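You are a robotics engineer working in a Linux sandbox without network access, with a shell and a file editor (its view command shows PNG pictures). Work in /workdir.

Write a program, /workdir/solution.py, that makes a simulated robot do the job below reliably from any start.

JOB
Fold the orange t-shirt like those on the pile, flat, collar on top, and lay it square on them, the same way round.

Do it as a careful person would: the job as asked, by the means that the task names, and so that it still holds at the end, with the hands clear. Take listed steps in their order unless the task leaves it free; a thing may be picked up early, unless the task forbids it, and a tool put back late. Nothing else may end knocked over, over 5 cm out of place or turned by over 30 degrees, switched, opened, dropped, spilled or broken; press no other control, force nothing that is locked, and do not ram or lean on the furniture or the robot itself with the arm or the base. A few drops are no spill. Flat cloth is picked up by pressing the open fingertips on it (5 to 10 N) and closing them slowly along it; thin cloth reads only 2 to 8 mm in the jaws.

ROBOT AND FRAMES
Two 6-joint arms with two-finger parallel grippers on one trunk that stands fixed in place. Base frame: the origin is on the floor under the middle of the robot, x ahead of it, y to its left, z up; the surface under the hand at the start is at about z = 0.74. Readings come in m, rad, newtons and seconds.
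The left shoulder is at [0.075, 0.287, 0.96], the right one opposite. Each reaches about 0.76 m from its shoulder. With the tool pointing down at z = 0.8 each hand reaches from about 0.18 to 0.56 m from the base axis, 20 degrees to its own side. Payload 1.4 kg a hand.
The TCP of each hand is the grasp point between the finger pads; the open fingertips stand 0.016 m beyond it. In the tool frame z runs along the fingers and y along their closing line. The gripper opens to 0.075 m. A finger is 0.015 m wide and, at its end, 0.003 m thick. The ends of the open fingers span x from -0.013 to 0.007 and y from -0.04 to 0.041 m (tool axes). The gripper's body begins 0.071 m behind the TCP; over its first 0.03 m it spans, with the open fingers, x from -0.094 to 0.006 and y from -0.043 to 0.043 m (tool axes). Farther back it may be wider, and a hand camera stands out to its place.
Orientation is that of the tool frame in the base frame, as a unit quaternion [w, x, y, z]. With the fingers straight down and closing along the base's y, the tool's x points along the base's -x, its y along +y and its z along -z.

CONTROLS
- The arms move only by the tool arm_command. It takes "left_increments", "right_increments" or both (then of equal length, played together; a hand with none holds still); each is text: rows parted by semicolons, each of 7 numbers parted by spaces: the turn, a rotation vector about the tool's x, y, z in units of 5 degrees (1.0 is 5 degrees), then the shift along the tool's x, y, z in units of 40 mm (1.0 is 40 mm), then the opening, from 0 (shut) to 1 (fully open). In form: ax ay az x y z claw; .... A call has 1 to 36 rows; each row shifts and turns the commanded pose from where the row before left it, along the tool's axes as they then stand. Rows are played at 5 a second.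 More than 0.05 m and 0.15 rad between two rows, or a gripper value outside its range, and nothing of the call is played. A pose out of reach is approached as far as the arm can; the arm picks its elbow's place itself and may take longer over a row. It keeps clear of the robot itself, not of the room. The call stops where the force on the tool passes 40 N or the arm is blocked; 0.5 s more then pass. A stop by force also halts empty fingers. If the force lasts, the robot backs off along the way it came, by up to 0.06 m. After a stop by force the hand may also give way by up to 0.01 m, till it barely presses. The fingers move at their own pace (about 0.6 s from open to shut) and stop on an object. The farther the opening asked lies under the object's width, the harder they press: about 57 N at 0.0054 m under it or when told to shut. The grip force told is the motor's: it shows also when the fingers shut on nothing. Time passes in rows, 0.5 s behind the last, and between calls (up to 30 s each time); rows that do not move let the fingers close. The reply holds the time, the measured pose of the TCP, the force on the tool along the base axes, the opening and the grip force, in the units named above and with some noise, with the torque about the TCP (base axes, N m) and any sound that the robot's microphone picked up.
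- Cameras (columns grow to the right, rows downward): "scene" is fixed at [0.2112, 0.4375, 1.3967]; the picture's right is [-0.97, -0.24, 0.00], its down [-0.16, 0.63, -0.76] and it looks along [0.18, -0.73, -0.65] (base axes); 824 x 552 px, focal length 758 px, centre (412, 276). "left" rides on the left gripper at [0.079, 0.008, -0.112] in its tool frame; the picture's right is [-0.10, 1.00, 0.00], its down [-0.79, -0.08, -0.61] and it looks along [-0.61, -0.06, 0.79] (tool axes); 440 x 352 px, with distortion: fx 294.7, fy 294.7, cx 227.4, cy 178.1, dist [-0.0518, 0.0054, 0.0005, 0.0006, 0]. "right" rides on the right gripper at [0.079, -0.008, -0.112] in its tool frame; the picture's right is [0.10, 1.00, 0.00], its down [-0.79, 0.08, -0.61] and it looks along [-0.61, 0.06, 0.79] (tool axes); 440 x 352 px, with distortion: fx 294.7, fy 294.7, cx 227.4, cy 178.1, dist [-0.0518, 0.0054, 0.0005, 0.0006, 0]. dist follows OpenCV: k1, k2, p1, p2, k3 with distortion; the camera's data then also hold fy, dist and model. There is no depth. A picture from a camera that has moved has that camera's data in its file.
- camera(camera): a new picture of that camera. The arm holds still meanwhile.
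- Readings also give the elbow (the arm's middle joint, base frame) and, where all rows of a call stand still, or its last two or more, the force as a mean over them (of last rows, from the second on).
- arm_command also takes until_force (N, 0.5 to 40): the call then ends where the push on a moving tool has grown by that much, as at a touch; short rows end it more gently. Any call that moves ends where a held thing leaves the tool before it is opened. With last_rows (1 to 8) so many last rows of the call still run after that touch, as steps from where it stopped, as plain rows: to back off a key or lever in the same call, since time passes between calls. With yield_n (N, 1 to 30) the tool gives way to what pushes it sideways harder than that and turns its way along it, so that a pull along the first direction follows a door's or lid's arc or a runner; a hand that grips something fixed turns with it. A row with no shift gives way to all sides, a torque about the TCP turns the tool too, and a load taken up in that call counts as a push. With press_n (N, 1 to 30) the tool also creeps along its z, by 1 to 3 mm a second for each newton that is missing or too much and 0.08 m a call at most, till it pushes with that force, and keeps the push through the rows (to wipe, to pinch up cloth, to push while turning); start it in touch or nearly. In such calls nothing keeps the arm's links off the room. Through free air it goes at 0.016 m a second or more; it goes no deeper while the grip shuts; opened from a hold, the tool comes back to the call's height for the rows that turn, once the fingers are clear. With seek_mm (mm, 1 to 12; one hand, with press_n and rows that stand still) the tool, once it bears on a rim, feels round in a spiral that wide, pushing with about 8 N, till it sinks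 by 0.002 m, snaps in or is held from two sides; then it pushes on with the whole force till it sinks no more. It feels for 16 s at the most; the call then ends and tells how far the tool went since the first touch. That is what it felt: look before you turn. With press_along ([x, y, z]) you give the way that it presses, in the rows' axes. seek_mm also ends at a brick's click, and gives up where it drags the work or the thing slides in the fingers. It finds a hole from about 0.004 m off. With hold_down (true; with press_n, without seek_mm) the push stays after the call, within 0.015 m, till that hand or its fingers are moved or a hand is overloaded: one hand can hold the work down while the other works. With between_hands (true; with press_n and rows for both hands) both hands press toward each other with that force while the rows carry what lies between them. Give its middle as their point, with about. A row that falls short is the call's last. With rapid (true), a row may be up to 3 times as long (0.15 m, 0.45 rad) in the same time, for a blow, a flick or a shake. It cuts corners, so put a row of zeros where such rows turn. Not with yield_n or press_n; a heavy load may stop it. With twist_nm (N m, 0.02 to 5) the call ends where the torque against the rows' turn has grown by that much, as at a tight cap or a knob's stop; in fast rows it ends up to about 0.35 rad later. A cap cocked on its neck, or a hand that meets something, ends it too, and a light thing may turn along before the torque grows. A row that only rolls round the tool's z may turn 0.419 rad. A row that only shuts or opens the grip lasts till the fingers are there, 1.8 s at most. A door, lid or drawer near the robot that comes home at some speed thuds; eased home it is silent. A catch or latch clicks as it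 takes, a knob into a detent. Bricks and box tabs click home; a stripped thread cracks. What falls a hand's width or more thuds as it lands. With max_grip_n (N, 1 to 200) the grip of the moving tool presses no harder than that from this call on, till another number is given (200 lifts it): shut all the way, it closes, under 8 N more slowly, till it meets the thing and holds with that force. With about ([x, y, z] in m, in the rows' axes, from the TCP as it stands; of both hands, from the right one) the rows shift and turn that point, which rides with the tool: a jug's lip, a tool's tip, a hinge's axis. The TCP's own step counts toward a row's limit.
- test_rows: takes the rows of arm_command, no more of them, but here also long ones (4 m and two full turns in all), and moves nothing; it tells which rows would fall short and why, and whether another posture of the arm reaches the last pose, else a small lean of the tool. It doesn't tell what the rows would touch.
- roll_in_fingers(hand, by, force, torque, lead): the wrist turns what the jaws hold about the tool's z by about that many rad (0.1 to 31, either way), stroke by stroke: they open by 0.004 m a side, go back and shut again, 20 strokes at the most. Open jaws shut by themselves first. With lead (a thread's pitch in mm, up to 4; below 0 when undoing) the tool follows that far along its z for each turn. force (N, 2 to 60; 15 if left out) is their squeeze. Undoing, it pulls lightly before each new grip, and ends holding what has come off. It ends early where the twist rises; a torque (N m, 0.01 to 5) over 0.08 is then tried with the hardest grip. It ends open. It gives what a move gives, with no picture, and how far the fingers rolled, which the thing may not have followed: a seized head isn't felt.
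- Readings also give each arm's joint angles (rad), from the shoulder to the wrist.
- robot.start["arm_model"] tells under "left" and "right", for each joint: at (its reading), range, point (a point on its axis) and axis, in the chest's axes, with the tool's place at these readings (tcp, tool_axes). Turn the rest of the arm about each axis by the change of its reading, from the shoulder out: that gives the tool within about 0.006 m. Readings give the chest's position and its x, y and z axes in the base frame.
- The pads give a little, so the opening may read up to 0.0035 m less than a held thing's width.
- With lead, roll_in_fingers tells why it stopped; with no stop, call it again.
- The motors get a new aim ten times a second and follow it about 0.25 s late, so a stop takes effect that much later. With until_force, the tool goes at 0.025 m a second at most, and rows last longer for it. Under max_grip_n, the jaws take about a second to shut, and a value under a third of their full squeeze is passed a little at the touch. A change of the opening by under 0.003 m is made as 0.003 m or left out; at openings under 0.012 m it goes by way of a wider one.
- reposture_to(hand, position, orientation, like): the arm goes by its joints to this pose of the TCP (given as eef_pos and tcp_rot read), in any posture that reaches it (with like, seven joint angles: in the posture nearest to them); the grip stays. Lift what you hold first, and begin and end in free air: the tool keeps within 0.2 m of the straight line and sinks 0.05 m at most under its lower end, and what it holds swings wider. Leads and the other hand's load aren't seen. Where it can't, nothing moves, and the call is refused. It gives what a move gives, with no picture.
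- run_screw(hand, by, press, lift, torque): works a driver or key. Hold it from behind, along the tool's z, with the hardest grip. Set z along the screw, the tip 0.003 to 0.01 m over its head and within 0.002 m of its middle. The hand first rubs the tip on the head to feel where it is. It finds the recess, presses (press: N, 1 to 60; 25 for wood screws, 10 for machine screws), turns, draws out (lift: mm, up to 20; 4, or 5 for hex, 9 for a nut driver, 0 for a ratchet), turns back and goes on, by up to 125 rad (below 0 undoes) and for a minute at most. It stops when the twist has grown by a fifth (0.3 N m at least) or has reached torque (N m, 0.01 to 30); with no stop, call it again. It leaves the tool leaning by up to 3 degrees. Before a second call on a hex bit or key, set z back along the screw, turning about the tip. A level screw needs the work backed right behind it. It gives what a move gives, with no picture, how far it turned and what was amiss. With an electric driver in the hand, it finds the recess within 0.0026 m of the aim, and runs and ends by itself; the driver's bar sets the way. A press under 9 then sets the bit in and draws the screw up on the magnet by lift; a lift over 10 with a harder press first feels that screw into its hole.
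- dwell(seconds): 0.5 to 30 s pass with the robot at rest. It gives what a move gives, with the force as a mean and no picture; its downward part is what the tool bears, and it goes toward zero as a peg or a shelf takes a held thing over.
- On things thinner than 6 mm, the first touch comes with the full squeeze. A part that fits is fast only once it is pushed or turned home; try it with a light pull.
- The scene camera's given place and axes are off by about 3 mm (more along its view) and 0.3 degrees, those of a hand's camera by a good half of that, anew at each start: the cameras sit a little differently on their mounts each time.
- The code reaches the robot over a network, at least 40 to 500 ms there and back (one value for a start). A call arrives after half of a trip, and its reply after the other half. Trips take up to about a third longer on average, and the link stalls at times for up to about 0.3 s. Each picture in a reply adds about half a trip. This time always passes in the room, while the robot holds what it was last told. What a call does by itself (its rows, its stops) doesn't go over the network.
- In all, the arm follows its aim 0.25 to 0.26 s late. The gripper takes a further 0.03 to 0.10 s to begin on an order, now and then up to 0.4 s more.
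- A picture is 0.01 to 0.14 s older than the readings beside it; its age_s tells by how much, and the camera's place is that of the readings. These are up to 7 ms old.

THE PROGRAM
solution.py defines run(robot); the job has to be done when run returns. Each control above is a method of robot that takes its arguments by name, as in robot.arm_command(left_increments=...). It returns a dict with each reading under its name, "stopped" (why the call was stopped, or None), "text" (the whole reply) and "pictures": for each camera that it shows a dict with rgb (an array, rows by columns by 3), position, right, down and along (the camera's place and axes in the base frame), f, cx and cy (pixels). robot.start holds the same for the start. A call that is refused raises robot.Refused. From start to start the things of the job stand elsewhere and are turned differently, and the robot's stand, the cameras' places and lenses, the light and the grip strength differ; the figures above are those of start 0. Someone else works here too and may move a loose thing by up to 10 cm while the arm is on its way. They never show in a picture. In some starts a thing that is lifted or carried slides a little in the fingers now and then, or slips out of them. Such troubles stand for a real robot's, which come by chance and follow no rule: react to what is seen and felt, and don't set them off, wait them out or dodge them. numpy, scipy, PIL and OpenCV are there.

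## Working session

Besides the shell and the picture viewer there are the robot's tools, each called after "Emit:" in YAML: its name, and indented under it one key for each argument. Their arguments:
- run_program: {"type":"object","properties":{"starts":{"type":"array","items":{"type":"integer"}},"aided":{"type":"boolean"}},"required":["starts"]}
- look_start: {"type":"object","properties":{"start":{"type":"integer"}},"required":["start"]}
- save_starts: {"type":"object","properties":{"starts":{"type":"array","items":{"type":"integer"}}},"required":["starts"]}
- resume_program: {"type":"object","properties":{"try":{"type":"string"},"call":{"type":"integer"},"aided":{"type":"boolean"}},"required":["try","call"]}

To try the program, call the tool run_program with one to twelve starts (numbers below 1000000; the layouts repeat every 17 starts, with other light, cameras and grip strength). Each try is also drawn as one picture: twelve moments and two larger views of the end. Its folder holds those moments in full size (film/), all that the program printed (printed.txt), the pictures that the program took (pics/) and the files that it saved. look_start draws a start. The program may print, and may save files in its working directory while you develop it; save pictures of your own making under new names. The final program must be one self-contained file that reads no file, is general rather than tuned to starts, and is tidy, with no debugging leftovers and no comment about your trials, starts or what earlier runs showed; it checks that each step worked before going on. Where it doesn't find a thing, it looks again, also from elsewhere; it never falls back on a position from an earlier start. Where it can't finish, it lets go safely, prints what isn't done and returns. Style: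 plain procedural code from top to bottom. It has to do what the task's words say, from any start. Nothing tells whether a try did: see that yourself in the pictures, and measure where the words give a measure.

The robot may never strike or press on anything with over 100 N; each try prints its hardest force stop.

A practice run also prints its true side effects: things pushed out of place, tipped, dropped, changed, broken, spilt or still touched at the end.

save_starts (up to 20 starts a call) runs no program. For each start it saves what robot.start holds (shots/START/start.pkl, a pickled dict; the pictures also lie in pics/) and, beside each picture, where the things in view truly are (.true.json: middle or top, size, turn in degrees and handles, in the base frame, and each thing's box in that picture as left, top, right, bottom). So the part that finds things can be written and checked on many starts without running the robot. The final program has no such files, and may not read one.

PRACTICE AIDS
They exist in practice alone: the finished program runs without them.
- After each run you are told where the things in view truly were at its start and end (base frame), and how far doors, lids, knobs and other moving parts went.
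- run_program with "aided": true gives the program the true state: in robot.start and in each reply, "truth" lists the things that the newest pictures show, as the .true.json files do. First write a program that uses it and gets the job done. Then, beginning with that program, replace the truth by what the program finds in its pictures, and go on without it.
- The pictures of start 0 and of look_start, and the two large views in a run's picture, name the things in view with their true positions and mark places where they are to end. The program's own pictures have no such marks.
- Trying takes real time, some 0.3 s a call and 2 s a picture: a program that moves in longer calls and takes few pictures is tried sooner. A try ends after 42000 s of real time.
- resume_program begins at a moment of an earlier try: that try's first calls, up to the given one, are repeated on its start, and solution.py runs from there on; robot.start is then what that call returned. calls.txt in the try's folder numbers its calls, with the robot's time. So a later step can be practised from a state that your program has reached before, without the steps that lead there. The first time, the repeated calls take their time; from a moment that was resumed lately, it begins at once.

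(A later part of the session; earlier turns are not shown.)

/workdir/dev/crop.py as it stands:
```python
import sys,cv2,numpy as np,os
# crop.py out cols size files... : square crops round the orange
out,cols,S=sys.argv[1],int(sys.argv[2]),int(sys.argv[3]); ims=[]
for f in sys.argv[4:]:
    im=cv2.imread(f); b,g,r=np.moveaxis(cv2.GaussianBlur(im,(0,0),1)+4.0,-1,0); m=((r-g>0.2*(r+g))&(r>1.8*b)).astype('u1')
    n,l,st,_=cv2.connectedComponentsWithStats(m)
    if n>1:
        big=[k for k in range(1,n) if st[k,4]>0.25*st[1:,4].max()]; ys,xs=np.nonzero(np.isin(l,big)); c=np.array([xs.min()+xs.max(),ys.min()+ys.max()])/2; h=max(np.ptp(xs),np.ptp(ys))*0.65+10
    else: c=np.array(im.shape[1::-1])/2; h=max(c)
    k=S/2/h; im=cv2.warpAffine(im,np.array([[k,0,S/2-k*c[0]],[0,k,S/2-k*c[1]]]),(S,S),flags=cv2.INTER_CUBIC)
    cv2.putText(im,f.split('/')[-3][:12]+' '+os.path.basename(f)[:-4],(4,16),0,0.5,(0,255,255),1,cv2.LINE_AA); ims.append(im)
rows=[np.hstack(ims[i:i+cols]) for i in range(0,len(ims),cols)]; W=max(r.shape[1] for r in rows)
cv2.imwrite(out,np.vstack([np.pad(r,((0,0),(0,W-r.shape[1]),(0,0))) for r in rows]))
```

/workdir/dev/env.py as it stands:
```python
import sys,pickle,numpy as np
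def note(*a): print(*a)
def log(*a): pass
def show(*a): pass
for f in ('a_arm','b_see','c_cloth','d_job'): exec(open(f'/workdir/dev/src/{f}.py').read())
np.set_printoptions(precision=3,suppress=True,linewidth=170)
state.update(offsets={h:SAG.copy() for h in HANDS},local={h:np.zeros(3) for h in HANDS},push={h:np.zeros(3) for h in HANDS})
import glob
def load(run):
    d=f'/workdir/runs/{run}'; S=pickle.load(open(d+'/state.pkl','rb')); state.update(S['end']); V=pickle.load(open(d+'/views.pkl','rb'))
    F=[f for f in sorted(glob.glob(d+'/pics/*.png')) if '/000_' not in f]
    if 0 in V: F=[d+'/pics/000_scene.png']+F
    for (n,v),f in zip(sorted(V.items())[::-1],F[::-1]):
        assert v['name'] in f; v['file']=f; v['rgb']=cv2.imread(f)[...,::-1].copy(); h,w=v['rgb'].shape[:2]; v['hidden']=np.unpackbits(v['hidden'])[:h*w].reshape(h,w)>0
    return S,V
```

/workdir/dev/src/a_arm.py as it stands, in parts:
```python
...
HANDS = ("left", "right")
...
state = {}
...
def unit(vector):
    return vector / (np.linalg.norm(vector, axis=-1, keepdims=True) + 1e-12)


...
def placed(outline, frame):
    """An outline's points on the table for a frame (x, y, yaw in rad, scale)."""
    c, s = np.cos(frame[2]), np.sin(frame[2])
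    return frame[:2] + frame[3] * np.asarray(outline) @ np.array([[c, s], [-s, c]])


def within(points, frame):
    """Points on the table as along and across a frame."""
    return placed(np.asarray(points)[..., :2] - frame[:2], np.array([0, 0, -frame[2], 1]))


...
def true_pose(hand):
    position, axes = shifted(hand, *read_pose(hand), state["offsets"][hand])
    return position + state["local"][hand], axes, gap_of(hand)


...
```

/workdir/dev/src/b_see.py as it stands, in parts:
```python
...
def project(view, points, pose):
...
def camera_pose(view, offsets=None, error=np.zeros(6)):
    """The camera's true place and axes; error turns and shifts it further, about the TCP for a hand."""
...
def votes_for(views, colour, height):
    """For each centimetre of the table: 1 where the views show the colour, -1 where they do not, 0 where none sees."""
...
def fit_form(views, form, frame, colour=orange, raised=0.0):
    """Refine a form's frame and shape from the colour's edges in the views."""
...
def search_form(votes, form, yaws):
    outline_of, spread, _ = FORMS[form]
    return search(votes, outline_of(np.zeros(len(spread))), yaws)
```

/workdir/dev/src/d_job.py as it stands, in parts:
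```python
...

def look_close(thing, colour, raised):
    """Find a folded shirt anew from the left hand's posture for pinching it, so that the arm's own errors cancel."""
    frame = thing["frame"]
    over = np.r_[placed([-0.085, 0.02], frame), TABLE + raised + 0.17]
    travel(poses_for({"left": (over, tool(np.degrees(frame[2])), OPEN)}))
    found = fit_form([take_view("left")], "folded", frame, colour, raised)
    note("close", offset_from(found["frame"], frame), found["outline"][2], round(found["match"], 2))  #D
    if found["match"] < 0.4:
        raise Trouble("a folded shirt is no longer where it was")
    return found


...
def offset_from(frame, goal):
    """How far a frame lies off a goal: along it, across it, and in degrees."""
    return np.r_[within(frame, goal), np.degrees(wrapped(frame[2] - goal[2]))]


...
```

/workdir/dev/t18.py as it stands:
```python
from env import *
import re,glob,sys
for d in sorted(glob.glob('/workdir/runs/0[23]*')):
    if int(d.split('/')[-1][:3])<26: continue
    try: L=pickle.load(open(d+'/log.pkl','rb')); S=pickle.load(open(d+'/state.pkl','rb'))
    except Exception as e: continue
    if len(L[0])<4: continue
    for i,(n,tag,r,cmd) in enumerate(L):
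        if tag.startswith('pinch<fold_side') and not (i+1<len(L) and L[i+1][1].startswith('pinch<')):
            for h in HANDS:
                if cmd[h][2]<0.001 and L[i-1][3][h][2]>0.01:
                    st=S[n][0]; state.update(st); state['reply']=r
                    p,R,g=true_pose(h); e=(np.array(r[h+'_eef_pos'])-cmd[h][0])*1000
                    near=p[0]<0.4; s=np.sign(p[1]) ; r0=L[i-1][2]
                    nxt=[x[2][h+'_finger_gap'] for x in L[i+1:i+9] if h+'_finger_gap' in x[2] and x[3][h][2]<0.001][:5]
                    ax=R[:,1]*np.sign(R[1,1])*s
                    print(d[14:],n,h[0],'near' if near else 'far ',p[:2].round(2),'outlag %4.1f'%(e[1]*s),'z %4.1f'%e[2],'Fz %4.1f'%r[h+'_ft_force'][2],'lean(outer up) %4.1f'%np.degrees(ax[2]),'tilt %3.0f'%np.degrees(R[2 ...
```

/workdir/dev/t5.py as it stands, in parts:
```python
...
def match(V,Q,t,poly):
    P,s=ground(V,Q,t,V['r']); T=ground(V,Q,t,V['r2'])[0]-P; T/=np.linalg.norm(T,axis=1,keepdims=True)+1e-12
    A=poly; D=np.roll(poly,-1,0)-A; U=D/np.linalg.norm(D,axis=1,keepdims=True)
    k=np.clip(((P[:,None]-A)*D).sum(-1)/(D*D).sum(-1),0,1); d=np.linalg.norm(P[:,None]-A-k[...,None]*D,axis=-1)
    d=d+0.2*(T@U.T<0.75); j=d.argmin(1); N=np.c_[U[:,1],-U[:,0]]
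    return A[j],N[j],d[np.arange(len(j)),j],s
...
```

```bash
cd /workdir/dev; sed -i 's/0\[23\]\*/04[1-9]*/' t18.py; python3 t18.py | sort -k4,4 -k3,3 -s | cut -c1-150; cd ../runs; for r in 041_start14 041_start9; do echo == $r; grep "fold_in_half\|touch\|settle\|   pinch\|fit strip" $r/log.txt | awk '/fit strip/{f=1} f' | grep -v "travel\|camera" | cut -c1-165 | sed 's/<attempt[<a-z]*//; s/w=[0-9]* //' | head -26; done
```

```text
041_start0 28 l far  [0.57 0.21] outlag  4.9 z 11.6 Fz 15.8 lean(outer up) -4.2 tilt  -9 gap 0.0018 gf 57 [1.8 1.8]
041_start13 28 l far  [0.7 0.1] outlag -0.5 z 14.4 Fz  5.9 lean(outer up) -4.7 tilt -41 gap 0.0015 gf 50 [1.5 1.5]
041_start14 28 l far  [0.53 0.14] outlag  5.6 z 10.9 Fz 14.3 lean(outer up) -4.3 tilt  -3 gap 0.0018 gf 59 [1.8 1.8]
041_start2 27 l far  [0.54 0.22] outlag  6.9 z 10.0 Fz 13.0 lean(outer up) -4.0 tilt  -2 gap 0.0020 gf 50 [1.8 1.8]
041_start6 27 l far  [0.59 0.18] outlag 26.6 z  8.8 Fz 17.1 lean(outer up)  1.3 tilt -15 gap 0.0000 gf 45 []
041_start6 50 l far  [0.59 0.16] outlag  4.0 z 10.4 Fz 14.6 lean(outer up) -4.6 tilt -14 gap 0.0018 gf 59 [1.8 1.8]
041_start9 27 l far  [0.58 0.23] outlag  5.6 z  8.6 Fz 13.2 lean(outer up) -4.3 tilt -10 gap 0.0017 gf 51 [1.7 1.4]
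041_start0 51 r far  [ 0.57 -0.27] outlag  5.7 z 10.7 Fz 16.1 lean(outer up) -3.7 tilt  -7 gap 0.0018 gf 57 [1.8]
041_start13 71 r far  [ 0.58 -0.27] outlag  4.7 z  9.4 Fz 13.1 lean(outer up) -3.9 tilt -11 gap 0.0020 gf 50 [1.8]
041_start14 52 r far  [ 0.56 -0.27] outlag  7.7 z  9.9 Fz 15.3 lean(outer up) -3.6 tilt  -6 gap 0.0016 gf 59 [1.4]
041_start2 50 r far  [ 0.54 -0.27] outlag  6.4 z 10.8 Fz 13.7 lean(outer up) -3.7 tilt   0 gap 0.0029 gf  9 [2.7]
041_start6 73 r far  [ 0.58 -0.27] outlag  8.4 z  8.3 Fz 18.5 lean(outer up) -3.4 tilt -10 gap 0.0015 gf 58 [1.5]
041_start9 50 r far  [ 0.54 -0.27] outlag  7.3 z  9.4 Fz 16.6 lean(outer up) -3.5 tilt   0 gap 0.0024 gf 13 [2.4]
041_start0 46 l near [ 0.21 -0.17] outlag 10.2 z 10.9 Fz 15.7 lean(outer up) -1.6 tilt   5 gap 0.0028 gf 11 [2.8 2.8 2.8 2.8 2.8]
041_start13 46 l near [ 0.26 -0.18] outlag  7.7 z 12.3 Fz 11.3 lean(outer up) -2.4 tilt  19 gap 0.0032 gf 19 [3.]
041_start13 66 l near [ 0.23 -0.16] outlag  5.7 z 11.6 Fz 14.4 lean(outer up) -1.8 tilt   4 gap 0.0035 gf 50 [3.5 3.5 3.5 3.5 3.5]
041_start14 47 l near [ 0.21 -0.17] outlag 11.0 z 13.2 Fz 14.1 lean(outer up) -2.3 tilt   9 gap 0.0025 gf 59 [2.5 2.5 2.5 2.5 2.5]
041_start2 45 l near [ 0.18 -0.16] outlag  5.8 z 10.8 Fz  9.4 lean(outer up) -2.2 tilt  15 gap 0.0021 gf 50 [2.1 2.1 2.1 2.1 2.1]
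041_start6 68 l near [ 0.23 -0.17] outlag 10.8 z 12.6 Fz 11.6 lean(outer up) -1.3 tilt  10 gap 0.0027 gf 60 [2.5 2.5 2.5 2.5 2.5]
041_start9 46 l near [ 0.19 -0.16] outlag  8.8 z 11.6 Fz 12.5 lean(outer up) -2.2 tilt  10 gap 0.0020 gf 52 [2. 2. 2. 2.]
041_start0 22 r near [0.22 0.13] outlag  9.3 z  8.6 Fz 11.9 lean(outer up) -2.8 tilt   7 gap 0.0018 gf 58 [1.8 1.8 1.8 1.8 1.8]
041_start13 22 r near [0.33 0.08] outlag  9.6 z  7.2 Fz 12.3 lean(outer up) -2.9 tilt   1 gap 0.0020 gf 44 [1.8 1.8 1.8 1.8 1.8]
041_start14 23 r near [0.18 0.03] outlag  8.1 z  9.9 Fz 13.4 lean(outer up) -3.0 tilt  14 gap 0.0023 gf 59 [2.3 2.3 2.3 2.3 2.3]
041_start2 22 r near [0.19 0.12] outlag  3.7 z  5.7 Fz  5.8 lean(outer up) -3.9 tilt  12 gap 0.0032 gf 11 [3.1 3.1 3.1 3.1 3.1]
041_start6 22 r near [0.25 0.06] outlag  8.8 z  8.5 Fz  9.4 lean(outer up) -3.1 tilt   7 gap 0.0018 gf 59 [1.5 1.5 1.5 1.5 1.5]
041_start6 45 r near [0.24 0.05] outlag  9.3 z  7.5 Fz 11.2 lean(outer up) -2.7 tilt   9 gap 0.0030 gf  6 [3. 3. 3. 3. 3.]
041_start9 22 r near [0.21 0.16] outlag  8.3 z 11.4 Fz 15.2 lean(outer up) -2.2 tilt   2 gap 0.0024 gf 51 [2. 2. 2. 2. 2.]
== 041_start14
## fit strip [ 0.194 -0.   ] -0.6 [-0.005 -0.001 -0.011 -0.003 -0.012 -0.003  0.002  0.006 -0.008] 0.95
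   pinch left [0.638 0.069] change -359 lean -5.0 tilt -39.0
   pinch right [ 0.636 -0.086] change -1 lean 5.0 tilt -37.0
[64] fold_in_half t=140.8 n=2 l tip=[0.656 0.089 0.776] err=[ 3. -6.  5.] F=[-5.  1.  1.] gap=0.055 gf=0
[64] fold_in_half t=140.8 n=2 r tip=[ 0.641 -0.113  0.77 ] err=[-5. -1.  2.] F=[-6. -1.  0.] gap=0.0545 gf=0
## settle left [-5. -7.] 0.96 74
## settle right [ 9. -9.] 0.8 95
[67] pinch<fold_in_half t=143.6 n=3 l tip=[0.652 0.103 0.736] err=[-1. -4.  6.] F=[ 0. -0.  9.] gap=0.0547 gf=0
[67] pinch<fold_in_half t=143.6 n=3 r tip=[ 0.638 -0.1    0.734] err=[-5.  2.  4.] F=[-6. -1.  2.] gap=0.0545 gf=0
   touch left -3.1 0.004
   touch right -2.5 0.004
[68] pinch<fold_in_half t=144.6 n=1 l tip=[0.652 0.104 0.735] err=[-2. -4. 10.] F=[-7.  2.  9.] gap=0.0547 gf=0
[68] pinch<fold_in_half t=144.6 n=1 r tip=[ 0.638 -0.1    0.732] err=[-4.  2.  7.] F=[-10.  -4.   8.] gap=0.0545 gf=0
   touch left -4.4 0.009
   touch right -3.6 0.009
[69] pinch<fold_in_half t=147.4 n=9 l tip=[0.658 0.104 0.734] err=[22. 15. 13.] F=[ 0. 10. 13.] gap=0.0 gf=46
[69] pinch<fold_in_half t=147.4 n=9 r tip=[ 0.638 -0.079  0.733] err=[14.  3. 12.] F=[ 3. -1.  6.] gap=0.003 gf=52
## fit strip [ 0.201 -0.   ] -1.2 [-0.004 -0.006 -0.009 -0.003 -0.006 -0.01   0.005  0.005 -0.009] 0.94
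   pinch left [0.644 0.067] change -359 lean -5.0 tilt -41.0
   pinch right [ 0.641 -0.083] change -1 lean 5.0 tilt -39.0
[83] fold_in_half t=178.2 n=2 l tip=[0.661 0.09  0.773] err=[ 1. -3.  2.] F=[ 0. -1.  2.] gap=0.055 gf=0
[83] fold_in_half t=178.2 n=2 r tip=[ 0.649 -0.11   0.771] err=[-2. -1.  3.] F=[-5. -0.  1.] gap=0.0547 gf=0
## settle left [-4. -4.] 0.99 80
## settle right [  1. -14.] 0.82 84
[86] pinch<fold_in_half t=181.0 n=3 l tip=[0.661 0.096 0.736] err=[-1. -4.  4.] F=[-1.  1.  9.] gap=0.0547 gf=0
[86] pinch<fold_in_half t=181.0 n=3 r tip=[ 0.65  -0.093  0.735] err=[-2.  0.  7.] F=[ 1. -0.  2.] gap=0.0547 gf=0
== 041_start9
## fit strip [0.18  0.011] -2.7 [ 0.002  0.01   0.005  0.007  0.005  0.003  0.003 -0.    -0.002] 0.95
   pinch left [0.631 0.079] change -359 lean -5.0 tilt -38.0
   pinch right [ 0.623 -0.097] change -1 lean 5.0 tilt -33.0
[62] fold_in_half t=124.4 n=2 l tip=[0.663 0.095 0.787] err=[-1. -1.  0.] F=[ 0. -1.  0.] gap=0.0547 gf=0
[62] fold_in_half t=124.4 n=2 r tip=[ 0.636 -0.112  0.772] err=[-1. -1. -0.] F=[-3.  0.  0.] gap=0.0547 gf=0
## settle left [13.  2.] 0.9 71
## settle right [-2. 15.] 0.71 76
[65] pinch<fold_in_half t=126.1 n=3 l tip=[0.642 0.097 0.75 ] err=[-9.  2.  1.] F=[-3.  2.  8.] gap=0.0547 gf=0
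[65] pinch<fold_in_half t=126.1 n=3 r tip=[ 0.639 -0.126  0.741] err=[-2. -0.  4.] F=[-1. -1.  8.] gap=0.0547 gf=0
   touch left -3.3 0.004
   touch right 0.0 0.004
[66] pinch<fold_in_half t=127.0 n=1 l tip=[0.642 0.096 0.748] err=[-10.   2.   5.] F=[-3.  3. 16.] gap=0.0544 gf=0
   touch left -5.1 0.009
[67] pinch<fold_in_half t=127.8 n=1 l tip=[0.642 0.096 0.747] err=[-10.   2.   8.] F=[-13.   6.  19.] gap=0.0544 gf=0
   touch left -6.4 0.014
[68] pinch<fold_in_half t=130.3 n=9 l tip=[0.654 0.103 0.747] err=[21. 27. 11.] F=[-5. 14. 17.] gap=0.0 gf=40
[68] pinch<fold_in_half t=130.3 n=9 r tip=[ 0.638 -0.104  0.743] err=[16.  2. 11.] F=[ 4. -1.  9.] gap=0.0044 gf=6
## fit strip [0.19  0.004] -2.2 [ 0.003  0.01   0.006  0.007  0.009  0.001  0.004 -0.    -0.004] 0.93
   pinch left [0.639 0.077] change -359 lean -5.0 tilt -40.0
   pinch right [ 0.633 -0.099] change -1 lean 5.0 tilt -35.0
[82] fold_in_half t=157.8 n=2 l tip=[0.668 0.094 0.788] err=[-3. -1.  1.] F=[-6.  1.  1.] gap=0.0551 gf=0
[82] fold_in_half t=157.8 n=2 r tip=[ 0.649 -0.113  0.774] err=[ 2. -0.  1.] F=[-4. -2.  0.] gap=0.0547 gf=0
## settle left [15.  2.] 0.63 67
## settle right [5. 9.] 0.69 61
[85] pinch<fold_in_half t=159.6 n=3 l tip=[0.65  0.095 0.75 ] err=[-11.   2.   2.] F=[-3.  2. 10.] gap=0.0547 gf=0
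[85] pinch<fold_in_half t=159.6 n=3 r tip=[ 0.632 -0.122  0.741] err=[-8. -0.  6.] F=[-4. -1. 10.] gap=0.0544 gf=0
```

```bash
cd /workdir/dev; cat > t18.py <<'E'
from env import *
import re,glob,sys
lo,hi,what=int(sys.argv[1]),int(sys.argv[2]),sys.argv[3]
for d in sorted(glob.glob('/workdir/runs/*')):
    if not lo<=int(d.split('/')[-1][:3])<=hi: continue
    try: L=pickle.load(open(d+'/log.pkl','rb')); S=pickle.load(open(d+'/state.pkl','rb'))
    except Exception as e: continue
    if not L or len(L[0])<4: continue
    for i,(n,tag,r,cmd) in enumerate(L):
        if re.match('pinch<'+what,tag) and not (i+1<len(L) and L[i+1][1].startswith('pinch<')):
            for h in HANDS:
                if cmd[h][2]<0.001 and L[i-1][3][h][2]>0.01 and h+'_eef_pos' in r:
                    st=S[n][0]; state.update(st); state['reply']=r
                    p,R,g=true_pose(h); e=(np.array(r[h+'_eef_pos'])-cmd[h][0])*1000
                    out=(L[i-1][3][h][0]-cmd[h][0])*[1,1,0]; ax=R[:,1]*np.sign(R[:,1]@out); o=unit(ax*[1,1,0])
                    e0=(np.array(L[i-1][2][h+'_eef_pos'])-L[i-1][3][h][0])*1000
                    print(d[14:],n,h[0],tag[6:15],'near' if p[0]<0.4 else 'far ','lag %4.1f'%((e-e0)@o),'z %4.1f'%e[2],'Fz %4.1f'%r[h+'_ft_force'][2],'outer up %4.1f'%np.degrees(ax[2]),'tilt %3.0f'%np.degrees(R[2,0]),'gap %.4f'%g)
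E
python3 t18.py 29 41 'fold_in|draw' | sort -k4,4 -k3,3 -s; python3 t18.py 29 41 'draw'
```

```text
030_start10 77 l fold_in_h far  lag  5.8 z  5.7 Fz  3.2 outer up  1.6 tilt -39 gap 0.0026
030_start13 77 l fold_in_h far  lag  6.6 z  8.1 Fz  3.3 outer up  1.7 tilt -41 gap 0.0040
030_start14 77 l fold_in_h far  lag  7.4 z  9.5 Fz  3.7 outer up  2.1 tilt -41 gap 0.0014
030_start4 75 l fold_in_h far  lag  7.0 z  6.9 Fz  3.4 outer up  1.5 tilt -40 gap 0.0027
030_start8 77 l fold_in_h far  lag  8.3 z  9.5 Fz  3.6 outer up  1.7 tilt -43 gap 0.0034
031_start13 78 l fold_in_h far  lag  9.0 z  9.7 Fz  4.9 outer up  2.1 tilt -41 gap 0.0035
031_start14 84 l fold_in_h far  lag 10.7 z  7.5 Fz  7.5 outer up  1.9 tilt -38 gap 0.0025
031_start4 77 l fold_in_h far  lag  9.4 z 12.7 Fz  3.2 outer up  2.4 tilt -42 gap 0.0027
031_start6 158 l fold_in_h far  lag 10.2 z 14.2 Fz  7.6 outer up  2.1 tilt -40 gap 0.0025
041_start0 69 l fold_in_h far  lag 13.5 z 16.0 Fz  6.3 outer up -2.9 tilt -41 gap 0.0018
041_start13 100 l fold_in_h far  lag 10.2 z 13.9 Fz  6.1 outer up -2.6 tilt -44 gap 0.0027
041_start14 69 l fold_in_h far  lag 29.9 z 13.3 Fz 12.7 outer up  0.4 tilt -38 gap 0.0000
041_start14 88 l fold_in_h far  lag 10.3 z 14.1 Fz  7.5 outer up -3.2 tilt -41 gap 0.0025
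041_start14 107 l fold_in_h far  lag  9.6 z 16.4 Fz  5.9 outer up -2.9 tilt -42 gap 0.0018
041_start14 126 l fold_in_h far  lag 13.0 z 16.5 Fz  5.4 outer up -2.6 tilt -45 gap 0.0000
041_start14 157 l fold_in_h far  lag 12.3 z 15.8 Fz  6.2 outer up -2.2 tilt -45 gap 0.0000
041_start2 67 l fold_in_h far  lag  7.4 z 15.3 Fz  9.4 outer up -3.7 tilt -36 gap 0.0027
041_start6 90 l fold_in_h far  lag 12.2 z 17.4 Fz  7.4 outer up -2.7 tilt -43 gap 0.0027
041_start9 68 l fold_in_h far  lag 38.9 z 11.1 Fz 16.8 outer up  1.9 tilt -35 gap 0.0000
041_start9 88 l fold_in_h far  lag 39.1 z 12.1 Fz 17.6 outer up  1.4 tilt -36 gap 0.0000
041_start9 108 l fold_in_h far  lag 37.9 z 11.2 Fz 16.1 outer up  1.4 tilt -38 gap 0.0000
041_start9 128 l fold_in_h far  lag 39.0 z 11.0 Fz 17.6 outer up  0.8 tilt -38 gap 0.0000
041_start9 148 l fold_in_h far  lag 38.9 z 10.5 Fz 21.1 outer up  1.4 tilt -37 gap 0.0000
041_start9 179 l fold_in_h far  lag 37.1 z  8.5 Fz 17.4 outer up  1.7 tilt -36 gap 0.0000
030_start10 77 r fold_in_h far  lag  5.6 z  4.8 Fz  1.5 outer up  1.2 tilt -40 gap 0.0032
030_start13 77 r fold_in_h far  lag  7.1 z  6.9 Fz  3.0 outer up  1.3 tilt -42 gap 0.0030
030_start14 77 r fold_in_h far  lag  4.3 z  6.0 Fz  2.9 outer up  1.6 tilt -38 gap 0.0000
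030_start4 75 r fold_in_h far  lag  7.4 z  7.7 Fz  4.0 outer up  1.6 tilt -41 gap 0.0025
030_start8 77 r fold_in_h far  lag  3.5 z  4.8 Fz  0.4 outer up  1.2 tilt -34 gap 0.0030
031_start13 78 r fold_in_h far  lag  9.2 z 13.2 Fz  4.9 outer up  2.0 tilt -42 gap 0.0027
031_start14 84 r fold_in_h far  lag  9.8 z  6.8 Fz  5.3 outer up  1.9 tilt -33 gap 0.0018
031_start4 77 r fold_in_h far  lag  8.3 z 11.3 Fz  5.1 outer up  2.0 tilt -42 gap 0.0030
031_start6 158 r fold_in_h far  lag 10.4 z 10.3 Fz  5.3 outer up  2.0 tilt -44 gap 0.0025
041_start0 69 r fold_in_h far  lag  9.0 z  9.3 Fz  5.3 outer up -2.9 tilt -37 gap 0.0038
041_start13 100 r fold_in_h far  lag 11.2 z 13.3 Fz  6.1 outer up -3.0 tilt -43 gap 0.0030
041_start14 69 r fold_in_h far  lag 11.7 z 11.7 Fz  5.5 outer up -2.9 tilt -38 gap 0.0030
041_start14 88 r fold_in_h far  lag 11.9 z 12.9 Fz  6.5 outer up -2.6 tilt -39 gap 0.0000
041_start14 107 r fold_in_h far  lag 10.2 z 11.7 Fz  4.8 outer up -2.7 tilt -41 gap 0.0000
041_start14 126 r fold_in_h far  lag 31.8 z 11.2 Fz  7.2 outer up  0.9 tilt -41 gap 0.0000
041_start14 157 r fold_in_h far  lag 22.8 z  7.6 Fz  5.0 outer up -0.4 tilt -40 gap 0.0000
041_start2 67 r fold_in_h far  lag  7.7 z 12.7 Fz 11.9 outer up -3.4 tilt -30 gap 0.0043
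041_start6 90 r fold_in_h far  lag 14.7 z 13.6 Fz  8.0 outer up -2.7 tilt -41 gap 0.0022
041_start9 68 r fold_in_h far  lag  9.9 z 11.2 Fz  9.4 outer up -3.0 tilt -34 gap 0.0044
041_start9 88 r fold_in_h far  lag 14.5 z 13.9 Fz 10.6 outer up -3.1 tilt -37 gap 0.0027
041_start9 108 r fold_in_h far  lag 13.1 z 14.3 Fz  7.5 outer up -2.7 tilt -40 gap 0.0027
041_start9 128 r fold_in_h far  lag 12.6 z 14.4 Fz  7.1 outer up -2.6 tilt -43 gap 0.0000
041_start9 148 r fold_in_h far  lag 11.6 z 14.4 Fz  4.7 outer up -2.5 tilt -46 gap 0.0017
041_start9 179 r fold_in_h far  lag  3.9 z 17.1 Fz  1.5 outer up -1.3 tilt -47 gap 0.0027
031_start13 103 l draw_on_p near lag  7.6 z  6.5 Fz 19.1 outer up  1.6 tilt   2 gap 0.0075
031_start14 109 l draw_on_p far  lag  5.1 z  5.7 Fz 23.7 outer up  1.0 tilt   1 gap 0.0087
031_start4 102 l draw_on_p far  lag  7.3 z 10.1 Fz 14.6 outer up  1.1 tilt   2 gap 0.0070
035_start14 126 l draw_on_p far  lag  6.4 z  5.0 Fz 14.9 outer up  1.1 tilt   0 gap 0.0062
041_start0 114 l draw_on_p near lag  3.8 z 14.2 Fz 30.9 outer up -5.6 tilt   2 gap 0.0063
041_start13 130 l draw_on_p near lag  5.3 z 12.3 Fz 23.5 outer up -4.5 tilt   2 gap 0.0053
041_start2 102 l draw_on_p far  lag  4.7 z 15.3 Fz 11.8 outer up -4.6 tilt  -1 gap 0.0069
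041_start6 121 l draw_on_p far  lag  5.0 z 14.3 Fz 26.2 outer up -4.9 tilt   1 gap 0.0067
```

```bash
cd /workdir/dev; F=""; for s in 13 0 2 6; do d=../runs/041_start$s/pics; F="$F $(ls $d/*right.png | tail -4) $(ls $d/*left.png | tail -2)"; done; python3 crop.py /tmp/a.png 6 280 $F; for s in 13 0; do awk '/## close/{f=1} f' ../runs/041_start$s/log.txt | grep -v "camera\|travel\|fit" | sed 's/<attempt[<a-z_]*//; s/w=[0-9]* //; s/\[(.blue.*\] \[(/(/' | cut -c1-150 | head -24; done
```

```text
## close [-0.002 -0.    -3.384] [0.11  0.097] 0.9
## close [0.002 0.005 1.455] [0.114 0.113] 0.82
   pinch left [0.398 0.133] change 0 lean -5.0 tilt 0.0
     ([[0.407, -0.07, 0.753], [0.485, 0.088, 0.751], [0.312, 0.22, 0.756], [0.197, 0.039, 0.748]], 0.779)]
[127] draw_on_pile t=241.2 n=3 l tip=[0.412 0.16  0.793] err=[-1.  2.  3.] F=[-0. -1.  2.] gap=0.0698 gf=0
     ([[0.407, -0.07, 0.753], [0.485, 0.088, 0.751], [0.312, 0.22, 0.756], [0.197, 0.039, 0.748]], 0.779)]
[129] pinch<draw_on_pile t=242.4 n=3 l tip=[0.407 0.159 0.742] err=[-6.  3.  8.] F=[ 2.  2. 12.] gap=0.0695 gf=0
   touch left 0.9 0.004
[130] pinch<draw_on_pile t=244.8 n=9 l tip=[0.393 0.133 0.745] err=[-4.  8. 12.] F=[ 1.  3. 24.] gap=0.0053 gf=51
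[131] draw_on_pile t=248.1 n=14 l tip=[0.354 0.229 0.859] err=[-2. -1. -1.] F=[ 3.  0. -1.] gap=0.005 gf=51
     ([[0.386, -0.064, 0.753], [0.499, 0.078, 0.75], [0.329, 0.262, 0.85], [0.203, 0.093, 0.749]], 0.883)]
[133] draw_on_pile t=253.6 n=24 l tip=[0.337 0.344 0.859] err=[-2. -2. -1.] F=[ 2. -0. -1.] gap=0.005 gf=50
     ([[0.359, 0.027, 0.753], [0.487, 0.154, 0.75], [0.32, 0.372, 0.858], [0.192, 0.2, 0.748]], 0.884)]
[135] draw_on_pile t=260.8 n=33 l tip=[0.434 0.419 0.806] err=[-6. -1.  1.] F=[-3. -1.  1.] gap=0.005 gf=50
     ([[0.295, 0.095, 0.753], [0.463, 0.169, 0.749], [0.423, 0.442, 0.809], [0.22, 0.322, 0.761]], 0.829)]
[137] draw_on_pile t=263.2 n=9 l tip=[0.475 0.422 0.801] err=[-3.  1.  1.] F=[-5. -1.  0.] gap=0.005 gf=50
[138] draw_on_pile t=264.8 n=5 l tip=[0.495 0.44  0.875] err=[ 6.  1. -5.] F=[ 0.  0. -2.] gap=0.045 gf=0
     ([[0.278, 0.12, 0.753], [0.534, 0.337, 0.783], [0.463, 0.455, 0.8], [0.242, 0.348, 0.784]], 0.815)]
## off pile [ 0.005 -0.099 36.012] [0.235 0.207]
     ([[0.278, 0.12, 0.753], [0.534, 0.337, 0.783], [0.463, 0.455, 0.8], [0.242, 0.348, 0.784]], 0.815)]
## close [-0.008 -0.005 -1.582] [0.11  0.098] 0.89
## close [-0.002  0.003  4.119] [0.115 0.111] 0.94
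   pinch left [0.38  0.133] change 0 lean -5.0 tilt 0.0
     ([[0.445, -0.072, 0.751], [0.488, 0.138, 0.742], [0.26, 0.195, 0.755], [0.224, -0.018, 0.742]], 0.778)]
[110] draw_on_pile t=214.9 n=3 l tip=[0.386 0.166 0.797] err=[-1. -0.  5.] F=[-0. -1.  1.] gap=0.07 gf=0
     ([[0.445, -0.072, 0.751], [0.488, 0.138, 0.742], [0.26, 0.195, 0.755], [0.224, -0.018, 0.742]], 0.778)]
[112] pinch<draw_on_pile t=216.4 n=4 l tip=[0.383 0.165 0.739] err=[-5. -1.  7.] F=[-1.  2. 12.] gap=0.07 gf=0
   touch left -3.0 0.004
[113] pinch<draw_on_pile t=217.2 n=1 l tip=[0.382 0.164 0.738] err=[-5. -2. 10.] F=[ 0.  4. 20.] gap=0.0696 gf=0
   touch left -4.4 0.009
[114] pinch<draw_on_pile t=219.6 n=9 l tip=[0.375 0.134 0.742] err=[-7.  3. 14.] F=[ 2.  5. 31.] gap=0.0063 gf=34
[115] draw_on_pile t=222.8 n=13 l tip=[0.345 0.204 0.856] err=[ 0. -3. -0.] F=[ 2. -2. -1.] gap=0.0053 gf=57
     ([[0.454, 0.066, 0.752], [0.441, 0.231, 0.829], [0.259, 0.275, 0.821], [0.222, 0.072, 0.741]], 0.887)]
[117] draw_on_pile t=227.7 n=21 l tip=[0.322 0.3   0.854] err=[-0. -2. -2.] F=[ 1. -0. -0.] gap=0.0053 gf=57
     ([[0.425, 0.141, 0.752], [0.421, 0.315, 0.83], [0.238, 0.367, 0.815], [0.194, 0.161, 0.741]], 0.886)]
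[119] draw_on_pile t=234.7 n=31 l tip=[0.374 0.403 0.8  ] err=[-5. -5. -1.] F=[-3. -1.  1.] gap=0.0053 gf=57
     ([[0.412, 0.19, 0.742], [0.471, 0.385, 0.785], [0.264, 0.458, 0.791], [0.204, 0.247, 0.757]], 0.832)]
[121] draw_on_pile t=237.1 n=8 l tip=[0.401 0.419 0.797] err=[-4. -6.  1.] F=[-4. -2.  2.] gap=0.0053 gf=57
[122] draw_on_pile t=238.7 n=5 l tip=[0.413 0.444 0.872] err=[ 5. -2. -4.] F=[ 0. -0. -1.] gap=0.0451 gf=0
     ([[0.423, 0.206, 0.742], [0.497, 0.393, 0.783], [0.29, 0.481, 0.789], [0.214, 0.271, 0.765]], 0.819)]
## off pile [ -0.024  -0.005 -10.703] [0.228 0.223]
     ([[0.423, 0.206, 0.742], [0.497, 0.393, 0.783], [0.29, 0.481, 0.789], [0.214, 0.271, 0.765]], 0.819)]
```

View /tmp/a.png

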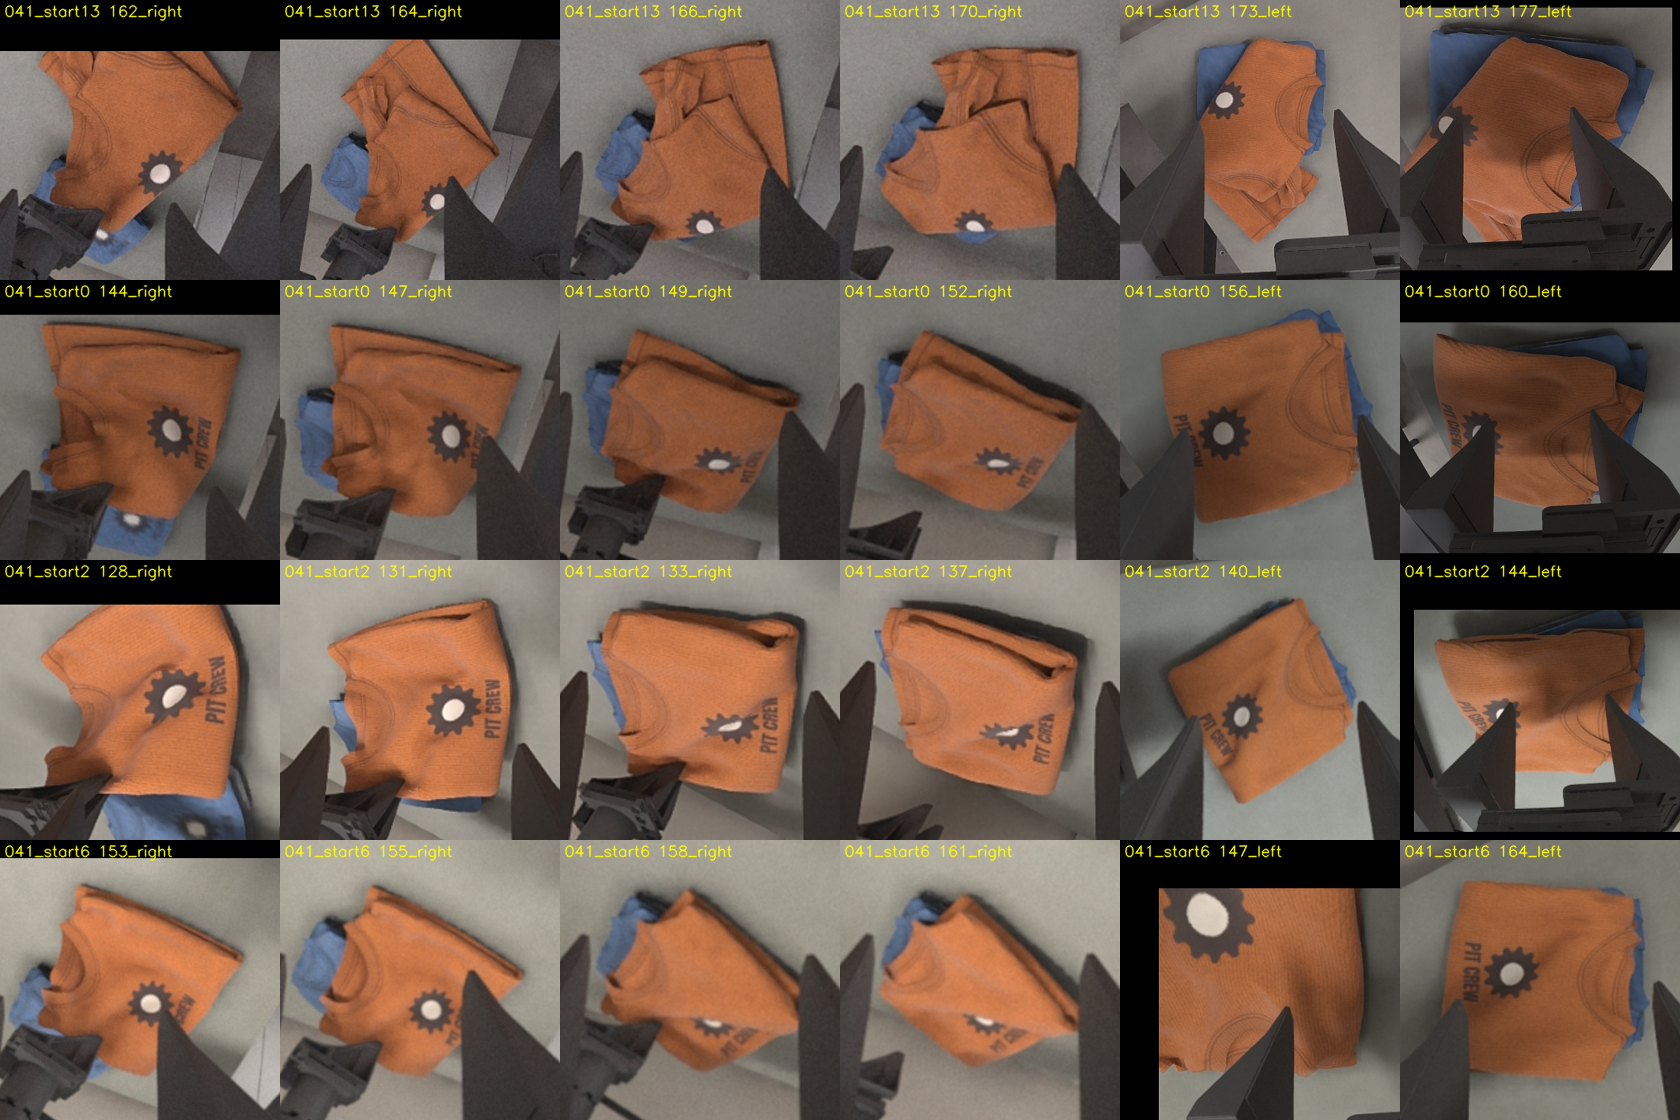

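```bash
cd /workdir/dev; cat > t20.py <<'E'
from env import *
def note(*a): pass
for run in sys.argv[1:]:
    S,V=load(run); R=[n for n in sorted(V) if V[n]['name']=='right'][-5:]; P=state['place']
    b=fit_form([V[R[0]]],'folded',P,blue,0.021); print(run,'blue by right',offset_from(b['frame'],P),b['outline'][2],round(b['match'],2),'cam',within(camera_pose(V[R[0]])[0],P),camera_pose(V[R[0]])[0][2].round(2))
    for n in R[3:]:
        v=V[n]; fr,area=search_form(votes_for([v],orange,0.8),'folded',np.degrees(P[2])+np.arange(-30,31,3))
        o=fit_form([v],'folded',fr,orange,0.041); print('   ',n,offset_from(o['frame'],b['frame']),o['outline'][2],round(o['match'],2))
    n=[n for n in sorted(V) if V[n]['name']=='left' and n>R[-1]][0]; v=V[n]; fr,area=search_form(votes_for([v],orange,0.8),'folded',np.degrees(P[2])+np.arange(-30,31,3))
    o=fit_form([v],'folded',fr,orange,0.041); print('    left',offset_from(o['frame'],state['pile']['frame']),o['outline'][2],round(o['match'],2),'place',offset_from(P,state['pile']['frame']))
    from fake import PILES
    p=PILES[int(run.split('start')[1])%17]; T=np.array([p[0],p[1],np.radians(p[2]),1]); print('    place vs truth',offset_from(P,T),'pile vs truth',offset_from(state['pile']['frame'],T))
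    t=[l for l in open(f'/workdir/runs/{run}/log.txt') if '[([[' in l][-1]; c=np.array(eval(t[t.index('[([['):])[0][0]); print('    corners',within(c,T).ravel())
E
python3 t20.py 041_start0 041_start2 041_start6; python3 ov.py /tmp/a.png 4 380 041_start0:55 041_start2:54 041_start6:77 041_start13:75 041_start0:77:0.755 041_start2:79:0.755 041_start6:98:0.755 041_start13:108:0.755 2>&1 | tail -1; for s in 0 2 6 13; do grep "look_with_both.*camera" ../runs/041_start$s/log.txt | cut -d' ' -f1 | tr -d '\n'; echo; done
```

```text
041_start0 blue by right [ 0.02  -0.007  2.563] [0.115 0.104] 0.57 cam [-0.054 -0.462] 1.16
fit folded [0.334 0.285] -22.8 [-0.003  0.004 -0.   ] 0.49
    120 [ -0.05   -0.056 -17.257] [0.116 0.106] 0.49
fit folded [0.353 0.306] -26.9 [ 0.002  0.003 -0.   ] 0.51
    123 [ -0.033  -0.034 -21.406] [0.118 0.106] 0.51
fit folded [0.354 0.348] -17.0 [-0.006  0.015 -0.   ] 0.83
    left [ -0.025  -0.005 -12.298] [0.114 0.112] 0.83 place [-0.008 -0.006 -3.427]
    place vs truth [-0.0128 -0.0039 -3.0954] pile vs truth [-0.0046  0.0018  0.3319]
    corners [ 0.0523 -0.139   0.1097  0.0538 -0.1042  0.1234 -0.1616 -0.0924]
041_start2 blue by right [ 0.0007 -0.0119  3.2775] [0.113  0.1022] 0.73 cam [-0.2484 -0.3599] 1.13
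fit folded [0.3648 0.3456] 26.8 [-0.003  0.002  0.001] 0.54
    108 [-0.0443 -0.0374 -1.2318] [0.1153 0.1052] 0.54
fit folded [0.3752 0.3754] 18.7 [-0.007  0.003  0.002] 0.57
    111 [-0.0211 -0.016  -9.3074] [0.1137 0.1057] 0.57
fit folded [0.3679 0.4028] 16.5 [-0.006  0.014  0.003] 0.95
    left [ -0.0212  -0.0019 -11.8023] [0.114  0.1109] 0.95 place [-0.0065 -0.0017 -3.5523]
    place vs truth [-0.0068  0.0026 -4.2912] pile vs truth [-0.0003  0.0042 -0.7388]
    corners [-0.1579 -0.0806  0.0649 -0.1263  0.1097  0.0844 -0.1028  0.1199]
041_start6 blue by right [0.0171 0.01   0.572 ] [0.1132 0.1042] 0.41 cam [ 0.0538 -0.4826] 1.13
fit folded [0.4648 0.3461] -38.5 [-0.004  0.008 -0.   ] 0.46
    127 [ -0.04    -0.0598 -10.6909] [0.1148 0.1078] 0.46
fit folded [0.4807 0.3583] -41.1 [-0.001  0.008 -0.   ] 0.55
    130 [ -0.0316  -0.0416 -13.283 ] [0.1163 0.1079] 0.55
fit folded [0.4939 0.3817] -34.0 [-0.012  0.019  0.002] 0.86
    left [-0.0247 -0.0109 -9.7176] [0.1108 0.1134] 0.86 place [-0.0108 -0.0068 -4.016 ]
    place vs truth [-0.018  -0.0033 -3.3474] pile vs truth [-0.0074  0.0036  0.6686]
    corners [ 0.0459 -0.1386  0.0916  0.078  -0.1044  0.108  -0.1627 -0.0935]
KeyError: 55
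[35][38][56][59][75][78]
[34][37][55][58][77][80]
[34][37][57][60][78][81][96][99]
[35][38][55][58][76][79][88][91][106][109]
```

```bash
cd /workdir/dev; cat > t21.py <<'E'
from env import *
def note(*a): pass
ims=[]
for run in sys.argv[1:]:
    S,V=load(run); N=[int(l[1:l.index(']')]) for l in open(f'/workdir/runs/{run}/log.txt') if 'look_close' in l and 'camera' in l][-2:]
    for n,(fr,O,z) in zip(N,((state['pile']['frame'],state['pile']['outline'],0.773),(state['shirt']['frame'],state['shirt']['outline'],0.752))):
        v=V[n]; im=np.clip(v['rgb']*(235.0/np.percentile(v['rgb'],98)),0,255).astype('u1'); O=np.vstack([np.linspace(a,b,8) for a,b in zip(O,np.roll(O,-1,0))])
        cv2.polylines(im,[project(v,np.c_[placed(O,fr),np.full(len(O),z)],camera_pose(v)).astype('i4')],True,(255,255,0),1); ims.append(im[...,::-1])
cv2.imwrite('/tmp/a.png',np.vstack([np.hstack(ims[0::2]),np.hstack(ims[1::2])]))
E
python3 t21.py 041_start0 041_start2 041_start6 041_start13; python3 ov.py /tmp/b.png 4 380 041_start0:56 041_start2:55 041_start6:78 041_start13:76 041_start0:75:0.755 041_start2:77:0.755 041_start6:96:0.755 041_start13:106:0.755
```

```text
(no output)
```

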